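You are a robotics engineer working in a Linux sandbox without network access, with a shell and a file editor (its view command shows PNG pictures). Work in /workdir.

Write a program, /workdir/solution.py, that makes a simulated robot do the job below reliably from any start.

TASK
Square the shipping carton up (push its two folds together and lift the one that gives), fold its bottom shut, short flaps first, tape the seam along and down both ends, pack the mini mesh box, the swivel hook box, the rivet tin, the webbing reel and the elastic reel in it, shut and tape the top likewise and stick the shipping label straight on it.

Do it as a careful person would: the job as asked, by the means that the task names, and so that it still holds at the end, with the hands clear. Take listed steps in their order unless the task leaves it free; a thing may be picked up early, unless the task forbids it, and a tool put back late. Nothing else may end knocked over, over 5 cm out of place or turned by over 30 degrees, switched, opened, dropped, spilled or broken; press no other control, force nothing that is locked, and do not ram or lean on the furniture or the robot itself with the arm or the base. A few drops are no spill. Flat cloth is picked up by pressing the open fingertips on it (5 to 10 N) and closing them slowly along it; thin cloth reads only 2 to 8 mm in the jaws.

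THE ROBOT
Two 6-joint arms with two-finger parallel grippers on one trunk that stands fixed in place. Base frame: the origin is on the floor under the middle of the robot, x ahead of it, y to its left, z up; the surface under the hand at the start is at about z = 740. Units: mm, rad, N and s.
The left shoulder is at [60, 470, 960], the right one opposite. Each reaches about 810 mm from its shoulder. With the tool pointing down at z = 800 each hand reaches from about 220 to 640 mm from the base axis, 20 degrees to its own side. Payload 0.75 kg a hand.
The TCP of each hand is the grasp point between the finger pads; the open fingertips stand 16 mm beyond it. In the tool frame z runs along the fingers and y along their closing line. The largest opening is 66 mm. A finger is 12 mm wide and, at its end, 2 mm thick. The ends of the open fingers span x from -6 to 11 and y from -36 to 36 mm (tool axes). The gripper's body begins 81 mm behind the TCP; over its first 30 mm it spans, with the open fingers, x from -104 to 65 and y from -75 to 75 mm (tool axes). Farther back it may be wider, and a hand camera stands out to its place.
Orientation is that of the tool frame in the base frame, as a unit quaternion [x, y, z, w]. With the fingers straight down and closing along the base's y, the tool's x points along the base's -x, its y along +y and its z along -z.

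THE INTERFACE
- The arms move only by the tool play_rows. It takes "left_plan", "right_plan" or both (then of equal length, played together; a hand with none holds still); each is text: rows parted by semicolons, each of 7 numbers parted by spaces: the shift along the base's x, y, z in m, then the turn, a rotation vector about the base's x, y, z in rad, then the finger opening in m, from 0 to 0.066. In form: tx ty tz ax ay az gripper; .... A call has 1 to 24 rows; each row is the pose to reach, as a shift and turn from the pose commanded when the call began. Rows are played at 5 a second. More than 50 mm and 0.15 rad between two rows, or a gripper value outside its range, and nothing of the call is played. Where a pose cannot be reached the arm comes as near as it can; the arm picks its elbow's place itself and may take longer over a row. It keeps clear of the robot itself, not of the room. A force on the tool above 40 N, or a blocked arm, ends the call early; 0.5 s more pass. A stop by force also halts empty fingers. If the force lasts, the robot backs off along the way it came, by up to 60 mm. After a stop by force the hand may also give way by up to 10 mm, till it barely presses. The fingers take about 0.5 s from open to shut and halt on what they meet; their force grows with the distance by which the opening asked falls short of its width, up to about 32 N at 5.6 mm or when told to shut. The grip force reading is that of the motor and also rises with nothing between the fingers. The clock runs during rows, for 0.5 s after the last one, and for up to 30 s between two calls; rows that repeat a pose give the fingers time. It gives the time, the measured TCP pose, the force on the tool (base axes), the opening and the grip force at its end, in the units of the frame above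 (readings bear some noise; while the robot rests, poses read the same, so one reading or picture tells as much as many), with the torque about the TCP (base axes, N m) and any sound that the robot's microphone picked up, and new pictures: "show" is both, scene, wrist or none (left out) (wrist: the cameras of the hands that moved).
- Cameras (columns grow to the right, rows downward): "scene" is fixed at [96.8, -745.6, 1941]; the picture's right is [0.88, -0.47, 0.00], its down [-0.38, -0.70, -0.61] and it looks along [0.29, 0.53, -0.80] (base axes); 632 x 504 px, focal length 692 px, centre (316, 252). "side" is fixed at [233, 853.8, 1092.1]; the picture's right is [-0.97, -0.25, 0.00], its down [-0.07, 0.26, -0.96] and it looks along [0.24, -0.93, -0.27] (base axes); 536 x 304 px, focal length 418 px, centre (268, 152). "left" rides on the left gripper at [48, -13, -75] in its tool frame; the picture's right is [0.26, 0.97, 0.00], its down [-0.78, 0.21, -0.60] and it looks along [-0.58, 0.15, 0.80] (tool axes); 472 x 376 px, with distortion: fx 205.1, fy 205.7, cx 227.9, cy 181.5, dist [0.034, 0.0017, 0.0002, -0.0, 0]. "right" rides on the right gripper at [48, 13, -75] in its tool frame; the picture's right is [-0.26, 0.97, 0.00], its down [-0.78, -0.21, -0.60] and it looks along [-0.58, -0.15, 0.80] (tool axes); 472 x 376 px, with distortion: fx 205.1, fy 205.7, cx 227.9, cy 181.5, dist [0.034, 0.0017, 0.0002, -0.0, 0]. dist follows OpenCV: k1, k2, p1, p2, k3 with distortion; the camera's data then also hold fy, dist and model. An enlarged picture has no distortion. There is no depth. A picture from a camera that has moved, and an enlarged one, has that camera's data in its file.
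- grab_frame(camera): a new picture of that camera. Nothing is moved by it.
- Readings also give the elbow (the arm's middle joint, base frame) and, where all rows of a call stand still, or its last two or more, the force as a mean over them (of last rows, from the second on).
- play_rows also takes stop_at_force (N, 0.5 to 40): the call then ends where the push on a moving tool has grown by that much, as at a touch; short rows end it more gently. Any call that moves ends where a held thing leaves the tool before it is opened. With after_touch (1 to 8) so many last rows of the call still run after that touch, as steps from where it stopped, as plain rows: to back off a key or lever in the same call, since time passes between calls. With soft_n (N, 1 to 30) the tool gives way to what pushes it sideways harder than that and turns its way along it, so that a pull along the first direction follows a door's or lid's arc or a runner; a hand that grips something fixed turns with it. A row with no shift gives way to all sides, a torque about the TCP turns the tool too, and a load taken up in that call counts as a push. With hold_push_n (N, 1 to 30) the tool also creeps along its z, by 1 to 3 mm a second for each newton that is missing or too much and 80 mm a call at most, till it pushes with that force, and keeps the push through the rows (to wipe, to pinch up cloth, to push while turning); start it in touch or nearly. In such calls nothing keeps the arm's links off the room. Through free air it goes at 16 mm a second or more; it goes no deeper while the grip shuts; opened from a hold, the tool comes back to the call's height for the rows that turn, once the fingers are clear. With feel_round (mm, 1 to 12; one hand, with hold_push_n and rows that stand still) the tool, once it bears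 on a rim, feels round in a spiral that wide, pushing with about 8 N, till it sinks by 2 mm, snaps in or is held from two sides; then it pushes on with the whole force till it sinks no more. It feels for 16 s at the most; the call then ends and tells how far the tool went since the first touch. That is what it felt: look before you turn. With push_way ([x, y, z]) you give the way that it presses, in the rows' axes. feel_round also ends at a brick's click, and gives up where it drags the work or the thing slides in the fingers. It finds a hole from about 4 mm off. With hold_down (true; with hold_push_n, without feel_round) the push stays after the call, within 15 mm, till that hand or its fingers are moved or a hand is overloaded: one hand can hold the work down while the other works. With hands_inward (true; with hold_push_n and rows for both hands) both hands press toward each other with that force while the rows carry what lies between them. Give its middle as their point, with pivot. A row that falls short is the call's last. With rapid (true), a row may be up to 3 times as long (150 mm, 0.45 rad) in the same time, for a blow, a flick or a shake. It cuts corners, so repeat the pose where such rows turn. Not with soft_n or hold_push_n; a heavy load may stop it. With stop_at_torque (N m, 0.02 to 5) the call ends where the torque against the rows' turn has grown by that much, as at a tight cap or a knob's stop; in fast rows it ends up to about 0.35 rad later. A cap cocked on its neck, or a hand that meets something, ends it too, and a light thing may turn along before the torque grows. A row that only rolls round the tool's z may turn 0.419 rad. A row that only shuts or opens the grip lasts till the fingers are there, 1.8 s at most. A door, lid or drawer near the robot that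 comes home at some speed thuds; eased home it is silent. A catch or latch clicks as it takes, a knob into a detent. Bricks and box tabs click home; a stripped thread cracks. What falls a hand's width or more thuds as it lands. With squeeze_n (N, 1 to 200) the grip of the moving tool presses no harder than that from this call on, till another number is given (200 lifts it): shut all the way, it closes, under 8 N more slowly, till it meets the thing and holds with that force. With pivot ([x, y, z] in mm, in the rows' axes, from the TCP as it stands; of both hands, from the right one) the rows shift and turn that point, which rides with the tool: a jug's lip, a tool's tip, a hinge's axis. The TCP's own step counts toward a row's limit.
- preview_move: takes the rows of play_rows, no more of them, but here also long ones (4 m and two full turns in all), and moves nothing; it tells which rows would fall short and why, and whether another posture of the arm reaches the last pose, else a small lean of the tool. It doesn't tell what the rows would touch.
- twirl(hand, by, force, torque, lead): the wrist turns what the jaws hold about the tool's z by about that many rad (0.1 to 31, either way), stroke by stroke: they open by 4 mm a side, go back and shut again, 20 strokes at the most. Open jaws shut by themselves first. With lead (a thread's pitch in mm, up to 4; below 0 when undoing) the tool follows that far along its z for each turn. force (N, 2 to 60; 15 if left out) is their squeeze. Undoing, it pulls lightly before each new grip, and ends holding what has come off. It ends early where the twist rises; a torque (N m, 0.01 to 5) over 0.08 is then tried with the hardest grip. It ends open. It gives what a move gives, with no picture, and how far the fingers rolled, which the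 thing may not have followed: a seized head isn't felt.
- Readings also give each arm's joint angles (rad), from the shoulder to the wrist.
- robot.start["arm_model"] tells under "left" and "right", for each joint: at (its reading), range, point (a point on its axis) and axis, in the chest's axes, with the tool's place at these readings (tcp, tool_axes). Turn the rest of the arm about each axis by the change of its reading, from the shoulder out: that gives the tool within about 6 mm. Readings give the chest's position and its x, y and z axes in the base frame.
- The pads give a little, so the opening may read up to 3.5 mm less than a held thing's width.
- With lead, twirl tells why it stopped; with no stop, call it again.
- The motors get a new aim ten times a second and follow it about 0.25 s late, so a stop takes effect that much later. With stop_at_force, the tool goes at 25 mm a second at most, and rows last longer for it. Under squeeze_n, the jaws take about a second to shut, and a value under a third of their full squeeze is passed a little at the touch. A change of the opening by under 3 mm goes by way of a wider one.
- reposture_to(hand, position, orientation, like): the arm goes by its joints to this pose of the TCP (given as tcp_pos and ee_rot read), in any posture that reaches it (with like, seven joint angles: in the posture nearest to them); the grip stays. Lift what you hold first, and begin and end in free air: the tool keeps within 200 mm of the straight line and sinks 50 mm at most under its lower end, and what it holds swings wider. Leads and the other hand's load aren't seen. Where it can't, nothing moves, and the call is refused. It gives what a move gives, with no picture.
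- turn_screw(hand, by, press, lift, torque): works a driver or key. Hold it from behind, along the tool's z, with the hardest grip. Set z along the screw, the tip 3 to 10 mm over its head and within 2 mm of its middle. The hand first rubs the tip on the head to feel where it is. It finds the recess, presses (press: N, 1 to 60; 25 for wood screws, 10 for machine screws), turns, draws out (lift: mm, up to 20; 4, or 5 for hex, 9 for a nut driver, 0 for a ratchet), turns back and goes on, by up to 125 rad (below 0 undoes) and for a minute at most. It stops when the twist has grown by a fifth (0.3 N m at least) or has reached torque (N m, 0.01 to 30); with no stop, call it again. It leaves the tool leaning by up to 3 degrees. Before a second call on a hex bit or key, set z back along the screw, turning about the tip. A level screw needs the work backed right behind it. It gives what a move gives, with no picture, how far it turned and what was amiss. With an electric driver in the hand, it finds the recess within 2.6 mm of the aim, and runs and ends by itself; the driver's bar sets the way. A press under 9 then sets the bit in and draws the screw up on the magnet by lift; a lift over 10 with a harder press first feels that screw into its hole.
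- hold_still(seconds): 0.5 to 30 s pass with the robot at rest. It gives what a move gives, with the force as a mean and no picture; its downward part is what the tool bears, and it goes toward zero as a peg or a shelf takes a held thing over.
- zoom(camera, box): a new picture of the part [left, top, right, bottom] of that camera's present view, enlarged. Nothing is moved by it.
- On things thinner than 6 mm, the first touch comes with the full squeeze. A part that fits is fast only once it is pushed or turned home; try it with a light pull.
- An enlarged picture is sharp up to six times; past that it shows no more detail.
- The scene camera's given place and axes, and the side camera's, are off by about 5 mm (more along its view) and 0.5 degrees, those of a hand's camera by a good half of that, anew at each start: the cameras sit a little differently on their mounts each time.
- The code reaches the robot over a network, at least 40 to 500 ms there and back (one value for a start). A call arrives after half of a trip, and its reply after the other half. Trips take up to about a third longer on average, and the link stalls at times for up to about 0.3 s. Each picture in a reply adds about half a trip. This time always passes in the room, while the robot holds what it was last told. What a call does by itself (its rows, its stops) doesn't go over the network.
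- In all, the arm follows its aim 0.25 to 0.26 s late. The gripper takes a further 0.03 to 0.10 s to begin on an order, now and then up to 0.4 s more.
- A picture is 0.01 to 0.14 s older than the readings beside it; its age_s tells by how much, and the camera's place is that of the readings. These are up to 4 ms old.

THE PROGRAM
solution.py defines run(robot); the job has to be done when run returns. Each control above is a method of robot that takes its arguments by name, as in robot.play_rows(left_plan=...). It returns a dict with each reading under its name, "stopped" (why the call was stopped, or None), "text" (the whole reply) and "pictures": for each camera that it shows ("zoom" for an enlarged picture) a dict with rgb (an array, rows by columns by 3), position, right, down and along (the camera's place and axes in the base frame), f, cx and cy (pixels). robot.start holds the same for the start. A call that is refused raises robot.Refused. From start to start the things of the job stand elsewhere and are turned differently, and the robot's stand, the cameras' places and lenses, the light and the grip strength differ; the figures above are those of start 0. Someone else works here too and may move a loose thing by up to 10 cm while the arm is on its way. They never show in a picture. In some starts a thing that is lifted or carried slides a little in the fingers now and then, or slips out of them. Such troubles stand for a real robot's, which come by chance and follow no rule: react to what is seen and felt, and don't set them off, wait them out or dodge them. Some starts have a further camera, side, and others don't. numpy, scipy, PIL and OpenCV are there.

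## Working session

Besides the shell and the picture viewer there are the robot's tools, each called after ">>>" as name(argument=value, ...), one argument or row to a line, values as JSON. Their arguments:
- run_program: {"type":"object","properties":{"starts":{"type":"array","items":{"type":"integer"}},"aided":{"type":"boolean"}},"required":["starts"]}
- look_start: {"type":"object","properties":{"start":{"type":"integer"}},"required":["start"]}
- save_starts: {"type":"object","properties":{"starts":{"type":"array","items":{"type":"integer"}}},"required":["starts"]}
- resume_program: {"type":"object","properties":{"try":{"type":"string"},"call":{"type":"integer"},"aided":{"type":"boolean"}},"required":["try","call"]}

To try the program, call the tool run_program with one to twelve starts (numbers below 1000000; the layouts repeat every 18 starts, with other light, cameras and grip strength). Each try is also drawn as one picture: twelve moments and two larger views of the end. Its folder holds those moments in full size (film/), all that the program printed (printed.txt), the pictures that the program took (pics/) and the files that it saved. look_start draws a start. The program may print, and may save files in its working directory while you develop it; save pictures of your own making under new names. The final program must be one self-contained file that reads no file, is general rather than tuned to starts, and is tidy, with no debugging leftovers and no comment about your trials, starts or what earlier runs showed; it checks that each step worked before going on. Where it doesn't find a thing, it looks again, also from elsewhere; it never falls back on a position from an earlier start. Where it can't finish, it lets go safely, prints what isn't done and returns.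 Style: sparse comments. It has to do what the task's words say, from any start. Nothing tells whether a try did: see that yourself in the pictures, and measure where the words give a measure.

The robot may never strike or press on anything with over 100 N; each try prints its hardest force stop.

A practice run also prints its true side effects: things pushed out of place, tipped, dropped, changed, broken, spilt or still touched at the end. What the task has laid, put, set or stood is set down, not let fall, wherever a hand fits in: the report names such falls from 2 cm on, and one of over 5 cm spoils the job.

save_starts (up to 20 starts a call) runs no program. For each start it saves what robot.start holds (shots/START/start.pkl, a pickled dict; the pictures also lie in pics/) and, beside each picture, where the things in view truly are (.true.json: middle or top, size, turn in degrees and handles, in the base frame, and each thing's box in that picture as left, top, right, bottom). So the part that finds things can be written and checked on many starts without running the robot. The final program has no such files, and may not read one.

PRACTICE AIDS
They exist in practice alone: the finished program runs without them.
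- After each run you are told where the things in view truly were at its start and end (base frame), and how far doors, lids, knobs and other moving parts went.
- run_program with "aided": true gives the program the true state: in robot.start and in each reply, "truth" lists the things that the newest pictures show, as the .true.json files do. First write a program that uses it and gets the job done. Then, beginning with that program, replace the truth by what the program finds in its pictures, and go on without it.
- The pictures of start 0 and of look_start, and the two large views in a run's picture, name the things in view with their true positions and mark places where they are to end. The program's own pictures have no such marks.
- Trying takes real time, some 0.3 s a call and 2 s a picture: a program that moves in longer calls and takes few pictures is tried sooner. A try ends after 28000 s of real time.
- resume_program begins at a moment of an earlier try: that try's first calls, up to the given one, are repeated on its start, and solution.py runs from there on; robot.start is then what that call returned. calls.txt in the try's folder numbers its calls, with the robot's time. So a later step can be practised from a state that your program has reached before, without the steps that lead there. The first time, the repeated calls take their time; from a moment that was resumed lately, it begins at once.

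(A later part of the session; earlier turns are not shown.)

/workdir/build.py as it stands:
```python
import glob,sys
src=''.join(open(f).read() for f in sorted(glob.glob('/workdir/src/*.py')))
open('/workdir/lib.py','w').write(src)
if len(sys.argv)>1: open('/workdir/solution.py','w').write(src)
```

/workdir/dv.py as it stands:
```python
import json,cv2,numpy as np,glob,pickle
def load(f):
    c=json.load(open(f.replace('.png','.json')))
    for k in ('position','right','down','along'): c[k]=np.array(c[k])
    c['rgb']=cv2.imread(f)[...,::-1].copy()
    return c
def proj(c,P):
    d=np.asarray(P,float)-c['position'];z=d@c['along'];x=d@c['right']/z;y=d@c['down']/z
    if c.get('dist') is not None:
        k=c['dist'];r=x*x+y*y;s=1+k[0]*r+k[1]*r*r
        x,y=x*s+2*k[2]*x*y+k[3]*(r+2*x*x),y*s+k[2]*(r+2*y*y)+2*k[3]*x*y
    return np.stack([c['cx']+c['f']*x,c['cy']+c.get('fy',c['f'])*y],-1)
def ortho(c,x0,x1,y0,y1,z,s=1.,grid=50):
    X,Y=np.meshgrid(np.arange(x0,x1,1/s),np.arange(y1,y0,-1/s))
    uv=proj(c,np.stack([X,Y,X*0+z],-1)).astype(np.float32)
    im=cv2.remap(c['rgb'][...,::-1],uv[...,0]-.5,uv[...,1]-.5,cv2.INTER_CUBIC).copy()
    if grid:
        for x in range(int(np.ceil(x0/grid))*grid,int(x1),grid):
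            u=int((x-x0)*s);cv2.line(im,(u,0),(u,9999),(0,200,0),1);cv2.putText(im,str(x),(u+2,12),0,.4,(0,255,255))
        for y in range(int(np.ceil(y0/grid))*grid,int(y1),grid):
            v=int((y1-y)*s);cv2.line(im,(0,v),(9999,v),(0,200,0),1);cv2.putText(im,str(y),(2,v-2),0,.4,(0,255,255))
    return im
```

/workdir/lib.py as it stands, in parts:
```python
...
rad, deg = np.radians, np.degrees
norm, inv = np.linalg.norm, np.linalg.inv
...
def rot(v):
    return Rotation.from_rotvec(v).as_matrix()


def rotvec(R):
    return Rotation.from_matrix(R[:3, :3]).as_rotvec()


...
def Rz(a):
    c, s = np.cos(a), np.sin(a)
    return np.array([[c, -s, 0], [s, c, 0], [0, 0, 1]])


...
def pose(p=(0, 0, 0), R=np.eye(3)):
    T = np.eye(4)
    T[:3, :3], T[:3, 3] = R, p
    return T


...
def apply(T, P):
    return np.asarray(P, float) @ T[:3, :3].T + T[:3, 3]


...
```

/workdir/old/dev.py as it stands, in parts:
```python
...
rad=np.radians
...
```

```bash
cd /workdir && cat > cal.py <<'E'
import pickle,itertools,sys
from dev import *
from dv import proj
def campose(c): return pose(c['position'],np.column_stack([c['right'],c['down'],c['along']]))
def delta(v): return pose(v[:3],rot(v[3:]))
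def project(c,C,P,dist=True):
    d=apply(inv(C),P);x=d[:,:2]/d[:,2:]
    if dist: r=(x*x).sum(1,keepdims=True);x=x*(1+c['dist'][0]*r+c['dist'][1]*r*r)
    return x*[c['f'],c['fy']]+[c['cx'],c['cy']]
CORN=np.array(list(itertools.product((-.5,.5),repeat=3)))
def pnp(o,dist=True):
    c=o['pic'];C=campose(c);ts=[t for t in o['truth'] if 'box' in t and 'carton' not in t['name'] and 'size' in t and t['centre'][1]>150 and 'sample' not in t['name'] and 'leaf' not in t['name']]
    def f(v):
        r=[]
        for t in ts:
            uv=project(c,C@delta(v),apply(pose(t['centre'],Rz(rad(t['yaw']))),CORN*t['size']),dist);r+=list(np.r_[uv.min(0),uv.max(0)]-t['box'])
        return np.array(r)
    if len(ts)<5: return None,9,len(ts)
    s=least_squares(f,np.zeros(6),x_scale=[1,1,1,.004,.004,.004],loss='soft_l1');return C@delta(s.x),np.median(np.abs(s.fun)),len(ts)
if __name__=='__main__':
    for s in (13,4,8):
        D=pickle.load(open(f'runs/077_start{s}/survey.pkl','rb'))
        print(s,'dist',np.median([pnp(o)[1] for o in D[:8]]).round(2),'nodist',np.median([pnp(o,False)[1] for o in D[:8]]).round(2),'max q miss',max(np.abs(o['q']-o['want']).max() for o in D).round(3))
        for o in D[:6]:
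            C,e,n=pnp(o)
            if C is not None: T=C@inv(campose(o['pic']))@o['tcp'];print('  ',n,round(e,2),T[:3,3]-o['tcp'][:3,3],deg(rotvec(T@inv(o['tcp']))))
E
python3 cal.py
```

```text
13 dist 9.0 nodist 9.0 max q miss 0.085
4 dist 9.0 nodist 9.0 max q miss 0.213
8 dist 9.0 nodist 9.0 max q miss 0.129
```

```bash
cd /workdir && python3 - <<'E'
import pickle,numpy as np,cv2
D=pickle.load(open('runs/077_start4/survey.pkl','rb'))
print(D[0]['truth'][:3])
print([round(float(np.abs(o['q']-o['want']).max()),2) for o in D])
cv2.imwrite('v/a.png',np.vstack([np.hstack([o['pic']['rgb'][...,::-1] for o in D[i:i+3]]) for i in (0,3)]))
E
ls runs/077_start4/pics | head -8
```

```text
[{'name': 'shipping carton', 'centre': [401.0, -1.0, 742.0], 'size': [240.0, 101.0, 4.0], 'yaw': -95.0, 'tilt': 0, 'foot_top_z': [740.0, 743.0]}, {'name': 'mini mesh box', 'centre': [512.0, 334.0, 762.0], 'size': [150.0, 52.0, 36.0], 'yaw': 74.0, 'tilt': 0, 'foot_top_z': [744.0, 780.0]}, {'name': 'shipping carton inside', 'top': [356.0, 4.0, 828.0], 'size': [228.0, 158.0], 'yaw': -95.0}]
[0.02, 0.04, 0.06, 0.03, 0.01, 0.21, 0.08, 0.09, 0.03, 0.02, 0.06, 0.1, 0.07, 0.05, 0.1, 0.03, 0.02, 0.01, 0.03, 0.07, 0.07, 0.05, 0.06, 0.02, 0.02, 0.04, 0.01, 0.07, 0.01, 0.06, 0.05, 0.03, 0.07, 0.03, 0.02, 0.06]
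000_left.json
000_left.png
000_right.json
000_right.png
000_scene.json
000_scene.png
000_side.json
000_side.png
```

View /workdir/v/a.png

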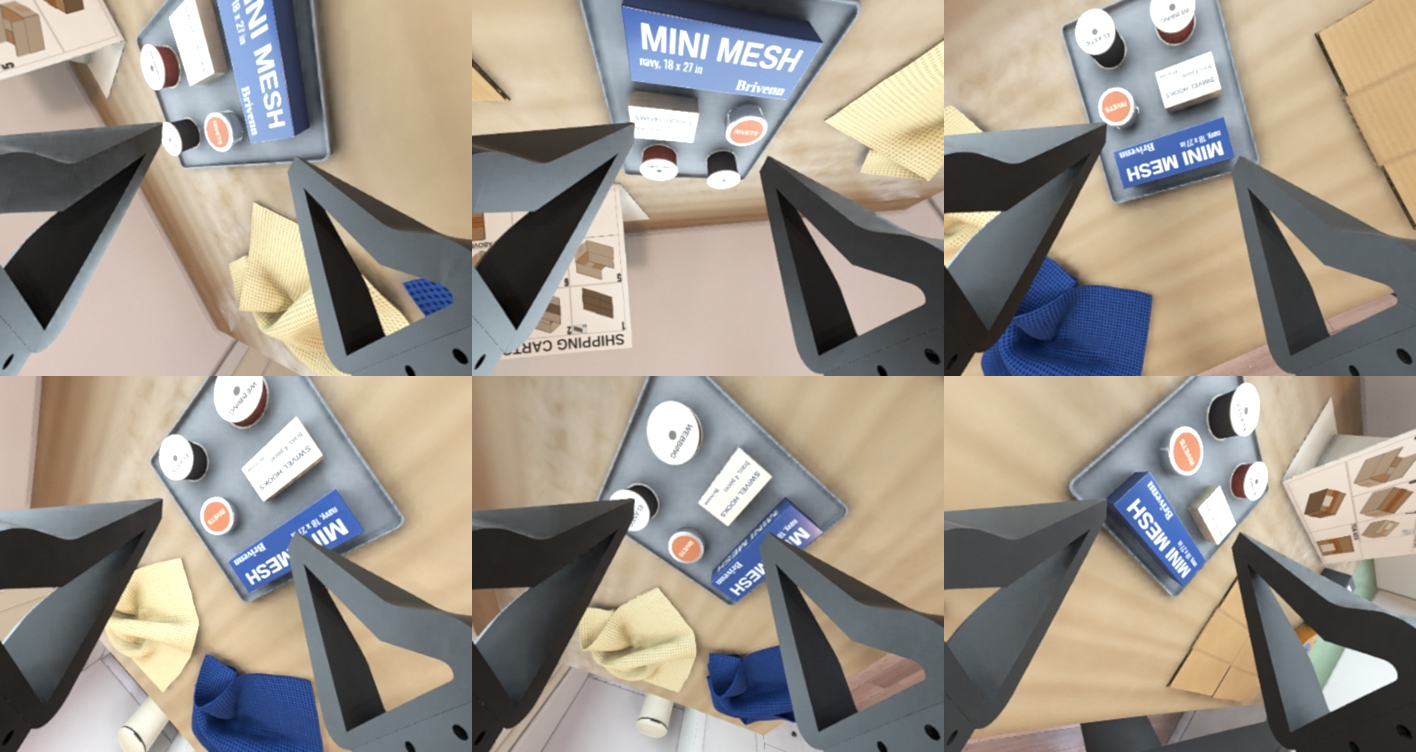

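```bash
cd /workdir; ls; wc -l *.py src/*.py
```

```text
__pycache__
build.py
cal.py
cm.sh
dev.py
dv.py
fl.py
hand.py
last.sh
lay.py
lb.py
lib.py
mock.py
mont.py
old
pics
pk.py
plan.py
pr.sh
pr2.sh
resume.pkl
runs
shots
solution.py
sq.py
src
start0
state
t.py
tp.py
v
    4 build.py
   26 cal.py
   56 dev.py
   22 dv.py
   49 fl.py
   11 hand.py
    6 lay.py
   26 lb.py
  390 lib.py
   59 mock.py
   18 mont.py
  122 pk.py
   19 plan.py
   27 solution.py
   89 sq.py
   10 t.py
   52 tp.py
  179 src/a_geom.py
  211 src/b_motion.py
 1376 total
```

```bash
cd /workdir; cat src/a_geom.py; cat src/b_motion.py
```

```text
"""Squares a flat carton, tapes its bottom, packs it, tapes its top and labels it."""
import cv2
import numpy as np
from scipy.optimize import least_squares
from scipy.spatial import cKDTree
from scipy.spatial.transform import Rotation

TABLE = 740.
X, Y, Z = np.eye(3)
rad, deg = np.radians, np.degrees
norm, inv = np.linalg.norm, np.linalg.inv


class Failed(Exception):
    pass


# ---------------------------------------------------------------- geometry

def unit(v):
    return np.asarray(v, float) / norm(v)


def rot(v):
    return Rotation.from_rotvec(v).as_matrix()


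def rotvec(R):
    return Rotation.from_matrix(R[:3, :3]).as_rotvec()


def Ry(a):
    c, s = np.cos(a), np.sin(a)
    return np.array([[c, 0, s], [0, 1, 0], [-s, 0, c]])


def Rz(a):
    c, s = np.cos(a), np.sin(a)
    return np.array([[c, -s, 0], [s, c, 0], [0, 0, 1]])


def wrap(a, period=2 * np.pi):
    return (a + period / 2) % period - period / 2


def pose(p=(0, 0, 0), R=np.eye(3)):
    T = np.eye(4)
    T[:3, :3], T[:3, 3] = R, p
    return T


def flat(x, y, yaw, z=TABLE):
    return pose([x, y, z], Rz(yaw))


def heading(T):
    return np.arctan2(T[1, 0], T[0, 0])


def apply(T, P):
    return np.asarray(P, float) @ T[:3, :3].T + T[:3, 3]


def frame(z, y):
    z = unit(z)
    x = unit(np.cross(y, z))
    return np.column_stack([x, np.cross(z, x), z])


def tips(p, R):
    """Tool pose with the point between the fingertips at p."""
    return pose(np.asarray(p, float) - 16 * R[:, 2], R)


def shift(T, d):
    return pose(T[:3, 3] + d, T[:3, :3])


def up(T, z):
    return shift(T, Z * z)


def back(T, d):
    return shift(T, -d * T[:3, 2])


def apart(A, B):
    return norm(B[:3, 3] - A[:3, 3]), norm(rotvec(B[:3, :3] @ A[:3, :3].T))


def blend(A, B, t):
    return pose(A[:3, 3] + t * (B[:3, 3] - A[:3, 3]), rot(t * rotvec(B[:3, :3] @ A[:3, :3].T)) @ A[:3, :3])


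def lattice(low, high, gap=30):
    axes = [np.linspace(a, b, 2 + int((b - a) / gap)) for a, b in zip(low, high)]
    return np.stack(np.meshgrid(*axes), -1).reshape(-1, 3)


# ---------------------------------------------------------------- kinematics

SIDE, OTHER = {'left': 1, 'right': -1}, {'left': 'right', 'right': 'left'}
LIMITS = np.array([[-3.05, 3.05], [-1.815, 1.22], [0.035, 3.107], [-3.05, 3.05], [-1.83, 2.2], [-3.05, 3.05]])
UPPER, FORE, HAND, CRANK = 305.9, 300., 200., 0.1974


def shoulder(h):
    return np.array([60, 470 * SIDE[h], 960.])


def links(h, q):
    """Elbow, wrist and tool pose at the joint angles q."""
    s = -SIDE[h]
    A = Rz(s * q[0])
    elbow = shoulder(h) + A @ Ry(q[1] + CRANK)[:, 2] * UPPER
    B = A @ Ry(q[1] + q[2])
    wrist = elbow + B[:, 2] * FORE
    R = B @ Rz(s * q[3]) @ Ry(q[4]) @ Rz(s * q[5])
    return elbow, wrist, pose(wrist + R[:, 2] * HAND, R)


def fk(h, q):
    return links(h, q)[2]


def ik(h, T, near=(0, 0, 0, 0, 1, 0)):
    s = -SIDE[h]
    d = T[:3, 3] - T[:3, 2] * HAND - shoulder(h)
    n = norm(d)
    if not 60 < n < UPPER + FORE - 1:
        return None
    turn, lean = np.arctan2(d[1], d[0]), np.arctan2(np.hypot(d[0], d[1]), d[2])
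    a = lean - np.arccos((UPPER ** 2 + n * n - FORE ** 2) / (2 * UPPER * n))
    f = lean + np.arccos((FORE ** 2 + n * n - UPPER ** 2) / (2 * FORE * n))
    M = (Rz(turn) @ Ry(f)).T @ T[:3, :3]
    both = [np.array([s * turn, a - CRANK, f - a + CRANK, s * np.arctan2(k * M[1, 2], k * M[0, 2]),
                      k * np.arccos(np.clip(M[2, 2], -1, 1)), s * np.arctan2(k * M[2, 1], -k * M[2, 0])]) for k in (1, -1)]
    return min(both, key=lambda q: np.abs(q - near)[3:5].sum())


def ease(h, q):
    """How far a posture is from the joint limits, full stretch and a straight wrist (rad)."""
    if q is None:
        return -1.
    return min((q - LIMITS[:, 0]).min(), (LIMITS[:, 1] - q).min(), q[2] - CRANK - .2, abs(q[4]) - .15)


def trace(h, q, poses):
    """The last posture and the least ease on the straight way through these poses."""
    worst, last = 9., fk(h, q)
    for T in poses:
        d, a = apart(last, T)
        n = int(max(d / 30, a / .12)) + 1
        for i in range(n):
            nxt = ik(h, blend(last, T, (i + 1) / n), q)
            if nxt is None or np.abs(nxt - q).max() > 1:
                return q, -1.
            q, worst = nxt, min(worst, ease(h, nxt))
        last = T
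    return q, worst


def postures(h, poses):
    """Both wrist postures to begin this path in, each with the least ease along the path."""
    q = ik(h, poses[0])
    if q is None:
        return []
    return [(p, trace(h, p, poses)[1]) for p in (q, np.r_[q[:3], wrap(q[3] + np.pi), -q[4], wrap(q[5] + np.pi)])]


def comfort(h, poses):
    return max([e for q, e in postures(h, poses)], default=-1.)


def jacobian(h, q):
    """Shift (mm) and turn of the TCP for each joint's turn."""
    T = fk(h, q)
    moved = [fk(h, q + 1e-5 * e) for e in np.eye(6)]
    return np.array([np.r_[M[:3, 3] - T[:3, 3], rotvec(M @ inv(T))] for M in moved]).T / 1e-5


# ---------------------------------------------------------------- motion

FINGER = np.array([(x * w, y, 16 - d) for d, w, t in ((0, 5, 2), (25, 13, 12), (50, 21, 22), (70, 27, 26))
                   for x in (-1, 1) for y in (0, t)], float)
PALM = np.vstack([lattice([-20, -76, -97], [20, 76, -71]), lattice([-35, -25, -200], [35, 25, -110]),
                  lattice([-110, -26, -139], [-60, 26, -99]), lattice([46, -23, -87], [66, 23, -67])])
ROOM = dict(table=(pose([600, 0, 0]), [900, 1500, TABLE]), platform=(pose([-330, 0, 0]), [500, 900, 833]),
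            leaflet=(pose([900, 0, 0]), [230, 300, 860]), leaflet_top=(pose([950, 0, 0]), [220, 300, 1020]))


def friction(h, q):
    """How far each joint trails its command (rad)."""
    reach = norm((links(h, q)[1] - shoulder(h))[:2])
    return np.array([2.2, 1 + .029 * reach, 7, 3.5, 3.2, 2.4]) / 1000


def give(h, q, force, at):
    """How far each joint yields while this point of the tool frame exerts the force (rad)."""
    if not np.any(force):
        return np.zeros(6)
    wrench = np.r_[force, np.cross(fk(h, q)[:3, :3] @ at, force)]
    return jacobian(h, q).T @ wrench / np.array([70, 250, 220, 55, 60, 10]) / 1000


def raised(h, q, z):
    """The posture with the tool this much higher, and drawn in where it would not reach."""
    T = up(fk(h, q), z)
    arm = back(T, HAND)[:3, 3] - shoulder(h)
    p = ik(h, shift(T, -unit(arm * [1, 1, 0]) * 1.2 * max(norm(arm) - 565, 0)), q)
    return p if ease(h, p) > 0 and np.abs(p - q).max() < 1.2 else None


def joined(stops):
    """Postures in small steps through these; the wrist passes its straight position only with the forearm unrolled."""
    way = [stops[0]]
    for q in stops[1:]:
        p, legs = way[-1], [q]
        if p[4] * q[4] < 0:
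            legs = [p + t * (q - p) for t in (.4, .6)] + legs
            for leg, side in zip(legs, (p, q)):
                leg[3:] = 0, .35 * np.sign(side[4]), np.clip(leg[3] + leg[5], -3, 3)
            legs[1][5] = legs[0][5]
        for leg in legs:
            d = leg - way[-1]
            way += list(np.linspace(way[-1], leg, 2 + int(max(np.abs(d).max() / .13, np.abs(d[:3]).max() / .06)))[1:])
    return np.array([q for q in way if abs(q[4]) > .03 or q is way[0] or q is way[-1]])


class Arms:
    """Moves the hands by absolute poses and makes up for the joints' friction."""

    def __init__(self, robot):
        self.robot, self.last = robot, robot.start
        self.grip = {h: min(66., self.width(h)) for h in SIDE}
        self.load, self.held = {}, {}
        self.obstacles = dict(ROOM)
        for h in SIDE:
            self.carry(h)
        self.rest()

    def carry(self, h, weight=0., middle=(0, 0, 0), nose=(0, 0, 16), shape=np.zeros((0, 3))):
        """Notes what the hand holds: its weight, its middle, the point that it presses with and its shape (tool frame)."""
        self.load[h], self.held[h] = (weight, middle, nose), shape

    def sag(self, h, q, force=0):
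        weight, middle, nose = self.load[h]
        return give(h, q, weight * Z, middle) + give(h, q, force, nose)

    def rest(self):
        self.cmd = {h: self.tcp(h) for h in SIDE}
        self.goal = dict(self.cmd)
        self.drag = {h: np.zeros(6) for h in SIDE}
        self.force = {h: np.zeros(3) for h in SIDE}

    def tcp(self, h):
        return pose(self.last[h + '_tcp_pos'], Rotation.from_quat(self.last[h + '_ee_rot']).as_matrix())

    def q(self, h):
        return np.delete(self.last[h + '_joint angles'], 2)

    def width(self, h):
        return self.last[h + '_grip_width']

    def lag(self, h):
        return self.tcp(h)[:3, 3] - self.goal[h][:3, 3]

    def play(self, rows, grips, **options):
        fine, last = [], self.cmd
        for row in rows:
            n = 1 + int(max(max(d / 48, a / .145) for d, a in (apart(last[h], T) for h, T in row.items())))
            fine += [{h: blend(last[h], T, (i + 1) / n) for h, T in row.items()} for i in range(n)]
            last = row
        for part in np.array_split(fine, (len(fine) + 23) // 24):
            plans = {h + '_plan': ';'.join(' '.join('%.5f' % v for v in np.r_[
                (row[h][:3, 3] - self.cmd[h][:3, 3]) / 1000, rotvec(row[h] @ inv(self.cmd[h])), grips[h] / 1000])
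                for row in part) for h in grips}
            self.last = self.robot.play_rows(**plans, **options)
            self.grip.update(grips)
            if self.last['stopped']:
                self.rest()
                return False
            self.cmd = {**self.cmd, **part[-1]}
        return True

    def move(self, left=None, right=None, gl=None, gr=None, fl=None, fr=None, step=40., turn=.13, hold=0, press=(),
             **options):
        """Goes through the poses given for each hand, with opening gl, gr and exerting the force fl, fr.
        The hands named in press are meant to end short of their poses."""
        paths, grips, forces = {}, {}, {}
        for h, T, g, f in (('left', left, gl, fl), ('right', right, gr, fr)):
            if T is not None or g is not None or f is not None:
                paths[h] = T if isinstance(T, list) else [self.goal[h] if T is None else T]
                grips[h] = self.grip[h] if g is None else g
                forces[h] = f if isinstance(f, list) else [self.force[h] if f is None else f * np.ones(3)]
        before = {h: self.q(h) for h in paths}
        last = {h: (self.goal[h], self.force[h]) for h in paths}
        q = {h: ik(h, self.goal[h], before[h]) for h in paths}
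        q = {h: before[h] if q[h] is None else q[h] for h in paths}
        drag, rows = dict(self.drag), []
        for k in range(max(map(len, [*paths.values(), *forces.values()]))):
            nxt = {h: (paths[h][min(k, len(paths[h]) - 1)], forces[h][min(k, len(forces[h]) - 1)]) for h in paths}
            n = 1 + int(max(max(*np.divide(apart(last[h][0], nxt[h][0]), [step, turn]), norm(nxt[h][1] - last[h][1]) / 3)
                            for h in paths) - 1e-3)
            for t in np.arange(1, n + 1) / n:
                row = {}
                for h in paths:
                    new = ik(h, blend(last[h][0], nxt[h][0], t), q[h])
                    if new is None or np.abs(new - q[h]).max() > 2 or (new < LIMITS[:, 0]).any() or (new > LIMITS[:, 1]).any():
                        raise Failed('the %s hand cannot reach %s' % (h, nxt[h][0][:3, 3].round()))
                    drag[h] = np.clip(drag[h] + (new - q[h]) / .002, -1, 1)
                    load = self.sag(h, new, last[h][1] + t * (nxt[h][1] - last[h][1]))
                    q[h], row[h] = new, fk(h, new + drag[h] * friction(h, new) + load)
                rows.append(row)
            last = nxt
        if not self.play(rows + rows[-1:] * hold, grips, **options):
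            return False
        self.drag = drag
        for h in paths:
            self.goal[h], self.force[h] = last[h]
            if h not in press and ('hold_push_n' in options or not self.force[h].any()):
                self.anchor(h, before[h])
        return True

    def anchor(self, h, before):
        """Takes the commanded pose anew from the readings, as relative moves drift."""
        q = self.q(h)
        band, sag, aim = friction(h, q), self.sag(h, q, self.force[h]), ik(h, self.cmd[h], q)
        drag = self.drag[h] if aim is None else np.clip((aim - sag - q) / band, -1, 1)
        slid = (np.abs(self.drag[h]) == 1) & (np.abs(q - before) > .004)
        self.drag[h] = np.where(slid, self.drag[h], drag)
        self.cmd[h], self.goal[h] = fk(h, q + self.drag[h] * band + sag), self.tcp(h)

    def settle(self, left=None, right=None, tol=1.8, tries=3, **options):
        for _ in range(tries):
            off = {h: T for h, T in (('left', left), ('right', right))
                   if T is not None and np.any(np.array(apart(T, self.tcp(h))) > [tol, .02])}
            if not off or not self.move(**off, **options):
                break

    def body(self, h, q):
        """Points on the hand, what it holds and the forearm."""
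        elbow, wrist, T = links(h, q)
        fingers = np.vstack([(FINGER + Y * self.grip[h] / 2) * [1, s, 1] for s in (1, -1)])
        arm = np.linspace(elbow, wrist, 8)[:, None] + 28 * np.vstack([np.eye(3), -np.eye(3)])
        return np.vstack([apply(T, np.vstack([PALM, fingers, self.held[h]])), *arm])

    def room(self, h, q, other):
        P = self.body(h, q)
        gaps = [other.query(P, distance_upper_bound=60)[0].min() - 12]
        for T, half in self.obstacles.values():
            gaps.append((np.abs((P - T[:3, 3]) @ T[:3, :3]) - half).max(1).min())
        return min(gaps)

    def route(self, h, ends):
        """The shortest way to one of these postures that keeps clear of everything."""
        q0, other = self.q(h), cKDTree(self.body(OTHER[h], self.q(OTHER[h])))
        ways = []
        for q1 in ends:
            lifts = [[[]] + [[p] for p in (raised(h, q, z) for z in (50, 110, 190)) if p is not None] for q in (q0, q1)]
            vias = [[]] + [[np.r_[arm, (q0[3:] + q1[3:]) / 2]] for arm in ([.2, 0, 1.5], [.7, 0, 1.4], [.2, -.5, 2.1])]
            ways += [joined([q0, *a, *via, *b, q1]) for a in lifts[0] for b in lifts[1] for via in vias]
        best, most = None, -np.inf
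        for way in sorted(ways, key=lambda w: np.abs(np.diff(w, axis=0) * [3, 3, 3, 1, 1, .5]).sum()):
            rooms = [min(self.room(h, q, other), 25) for q in way[[0, -1]]]
            least = 0.
            for i in np.argsort(np.arange(len(way)) % 4, kind='stable'):
                need = min(25, rooms[0] + 6 * max(i - 1, 0), rooms[1] + 6 * max(len(way) - 2 - i, 0))
                least = min(least, self.room(h, way[i], other) - need)
                if least <= most:
                    break
            if least > most:
                best, most = way, least
            if most > -3:
                break
        if most < -20:
            raise Failed('the %s hand finds no free way' % h)
        return best

    def swing(self, h, T, then=()):
        """Goes through free air to a pose, in a posture from which the poses in then can be followed."""
        options = postures(h, [T, *then])
        best = max([e for q, e in options], default=-1)
        if best < 0:
            raise Failed('the %s hand cannot reach %s' % (h, T[:3, 3].round()))
        for _ in range(3):
            way = self.route(h, [q for q, e in options if e >= min(best, .1)])
            if self.move(**{h: [fk(h, q) for q in way[1:]]}, step=48, turn=.14) and np.abs(self.q(h) - way[-1]).max() < .3:
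                return
        raise Failed('the %s hand is held up on its way' % h)
```

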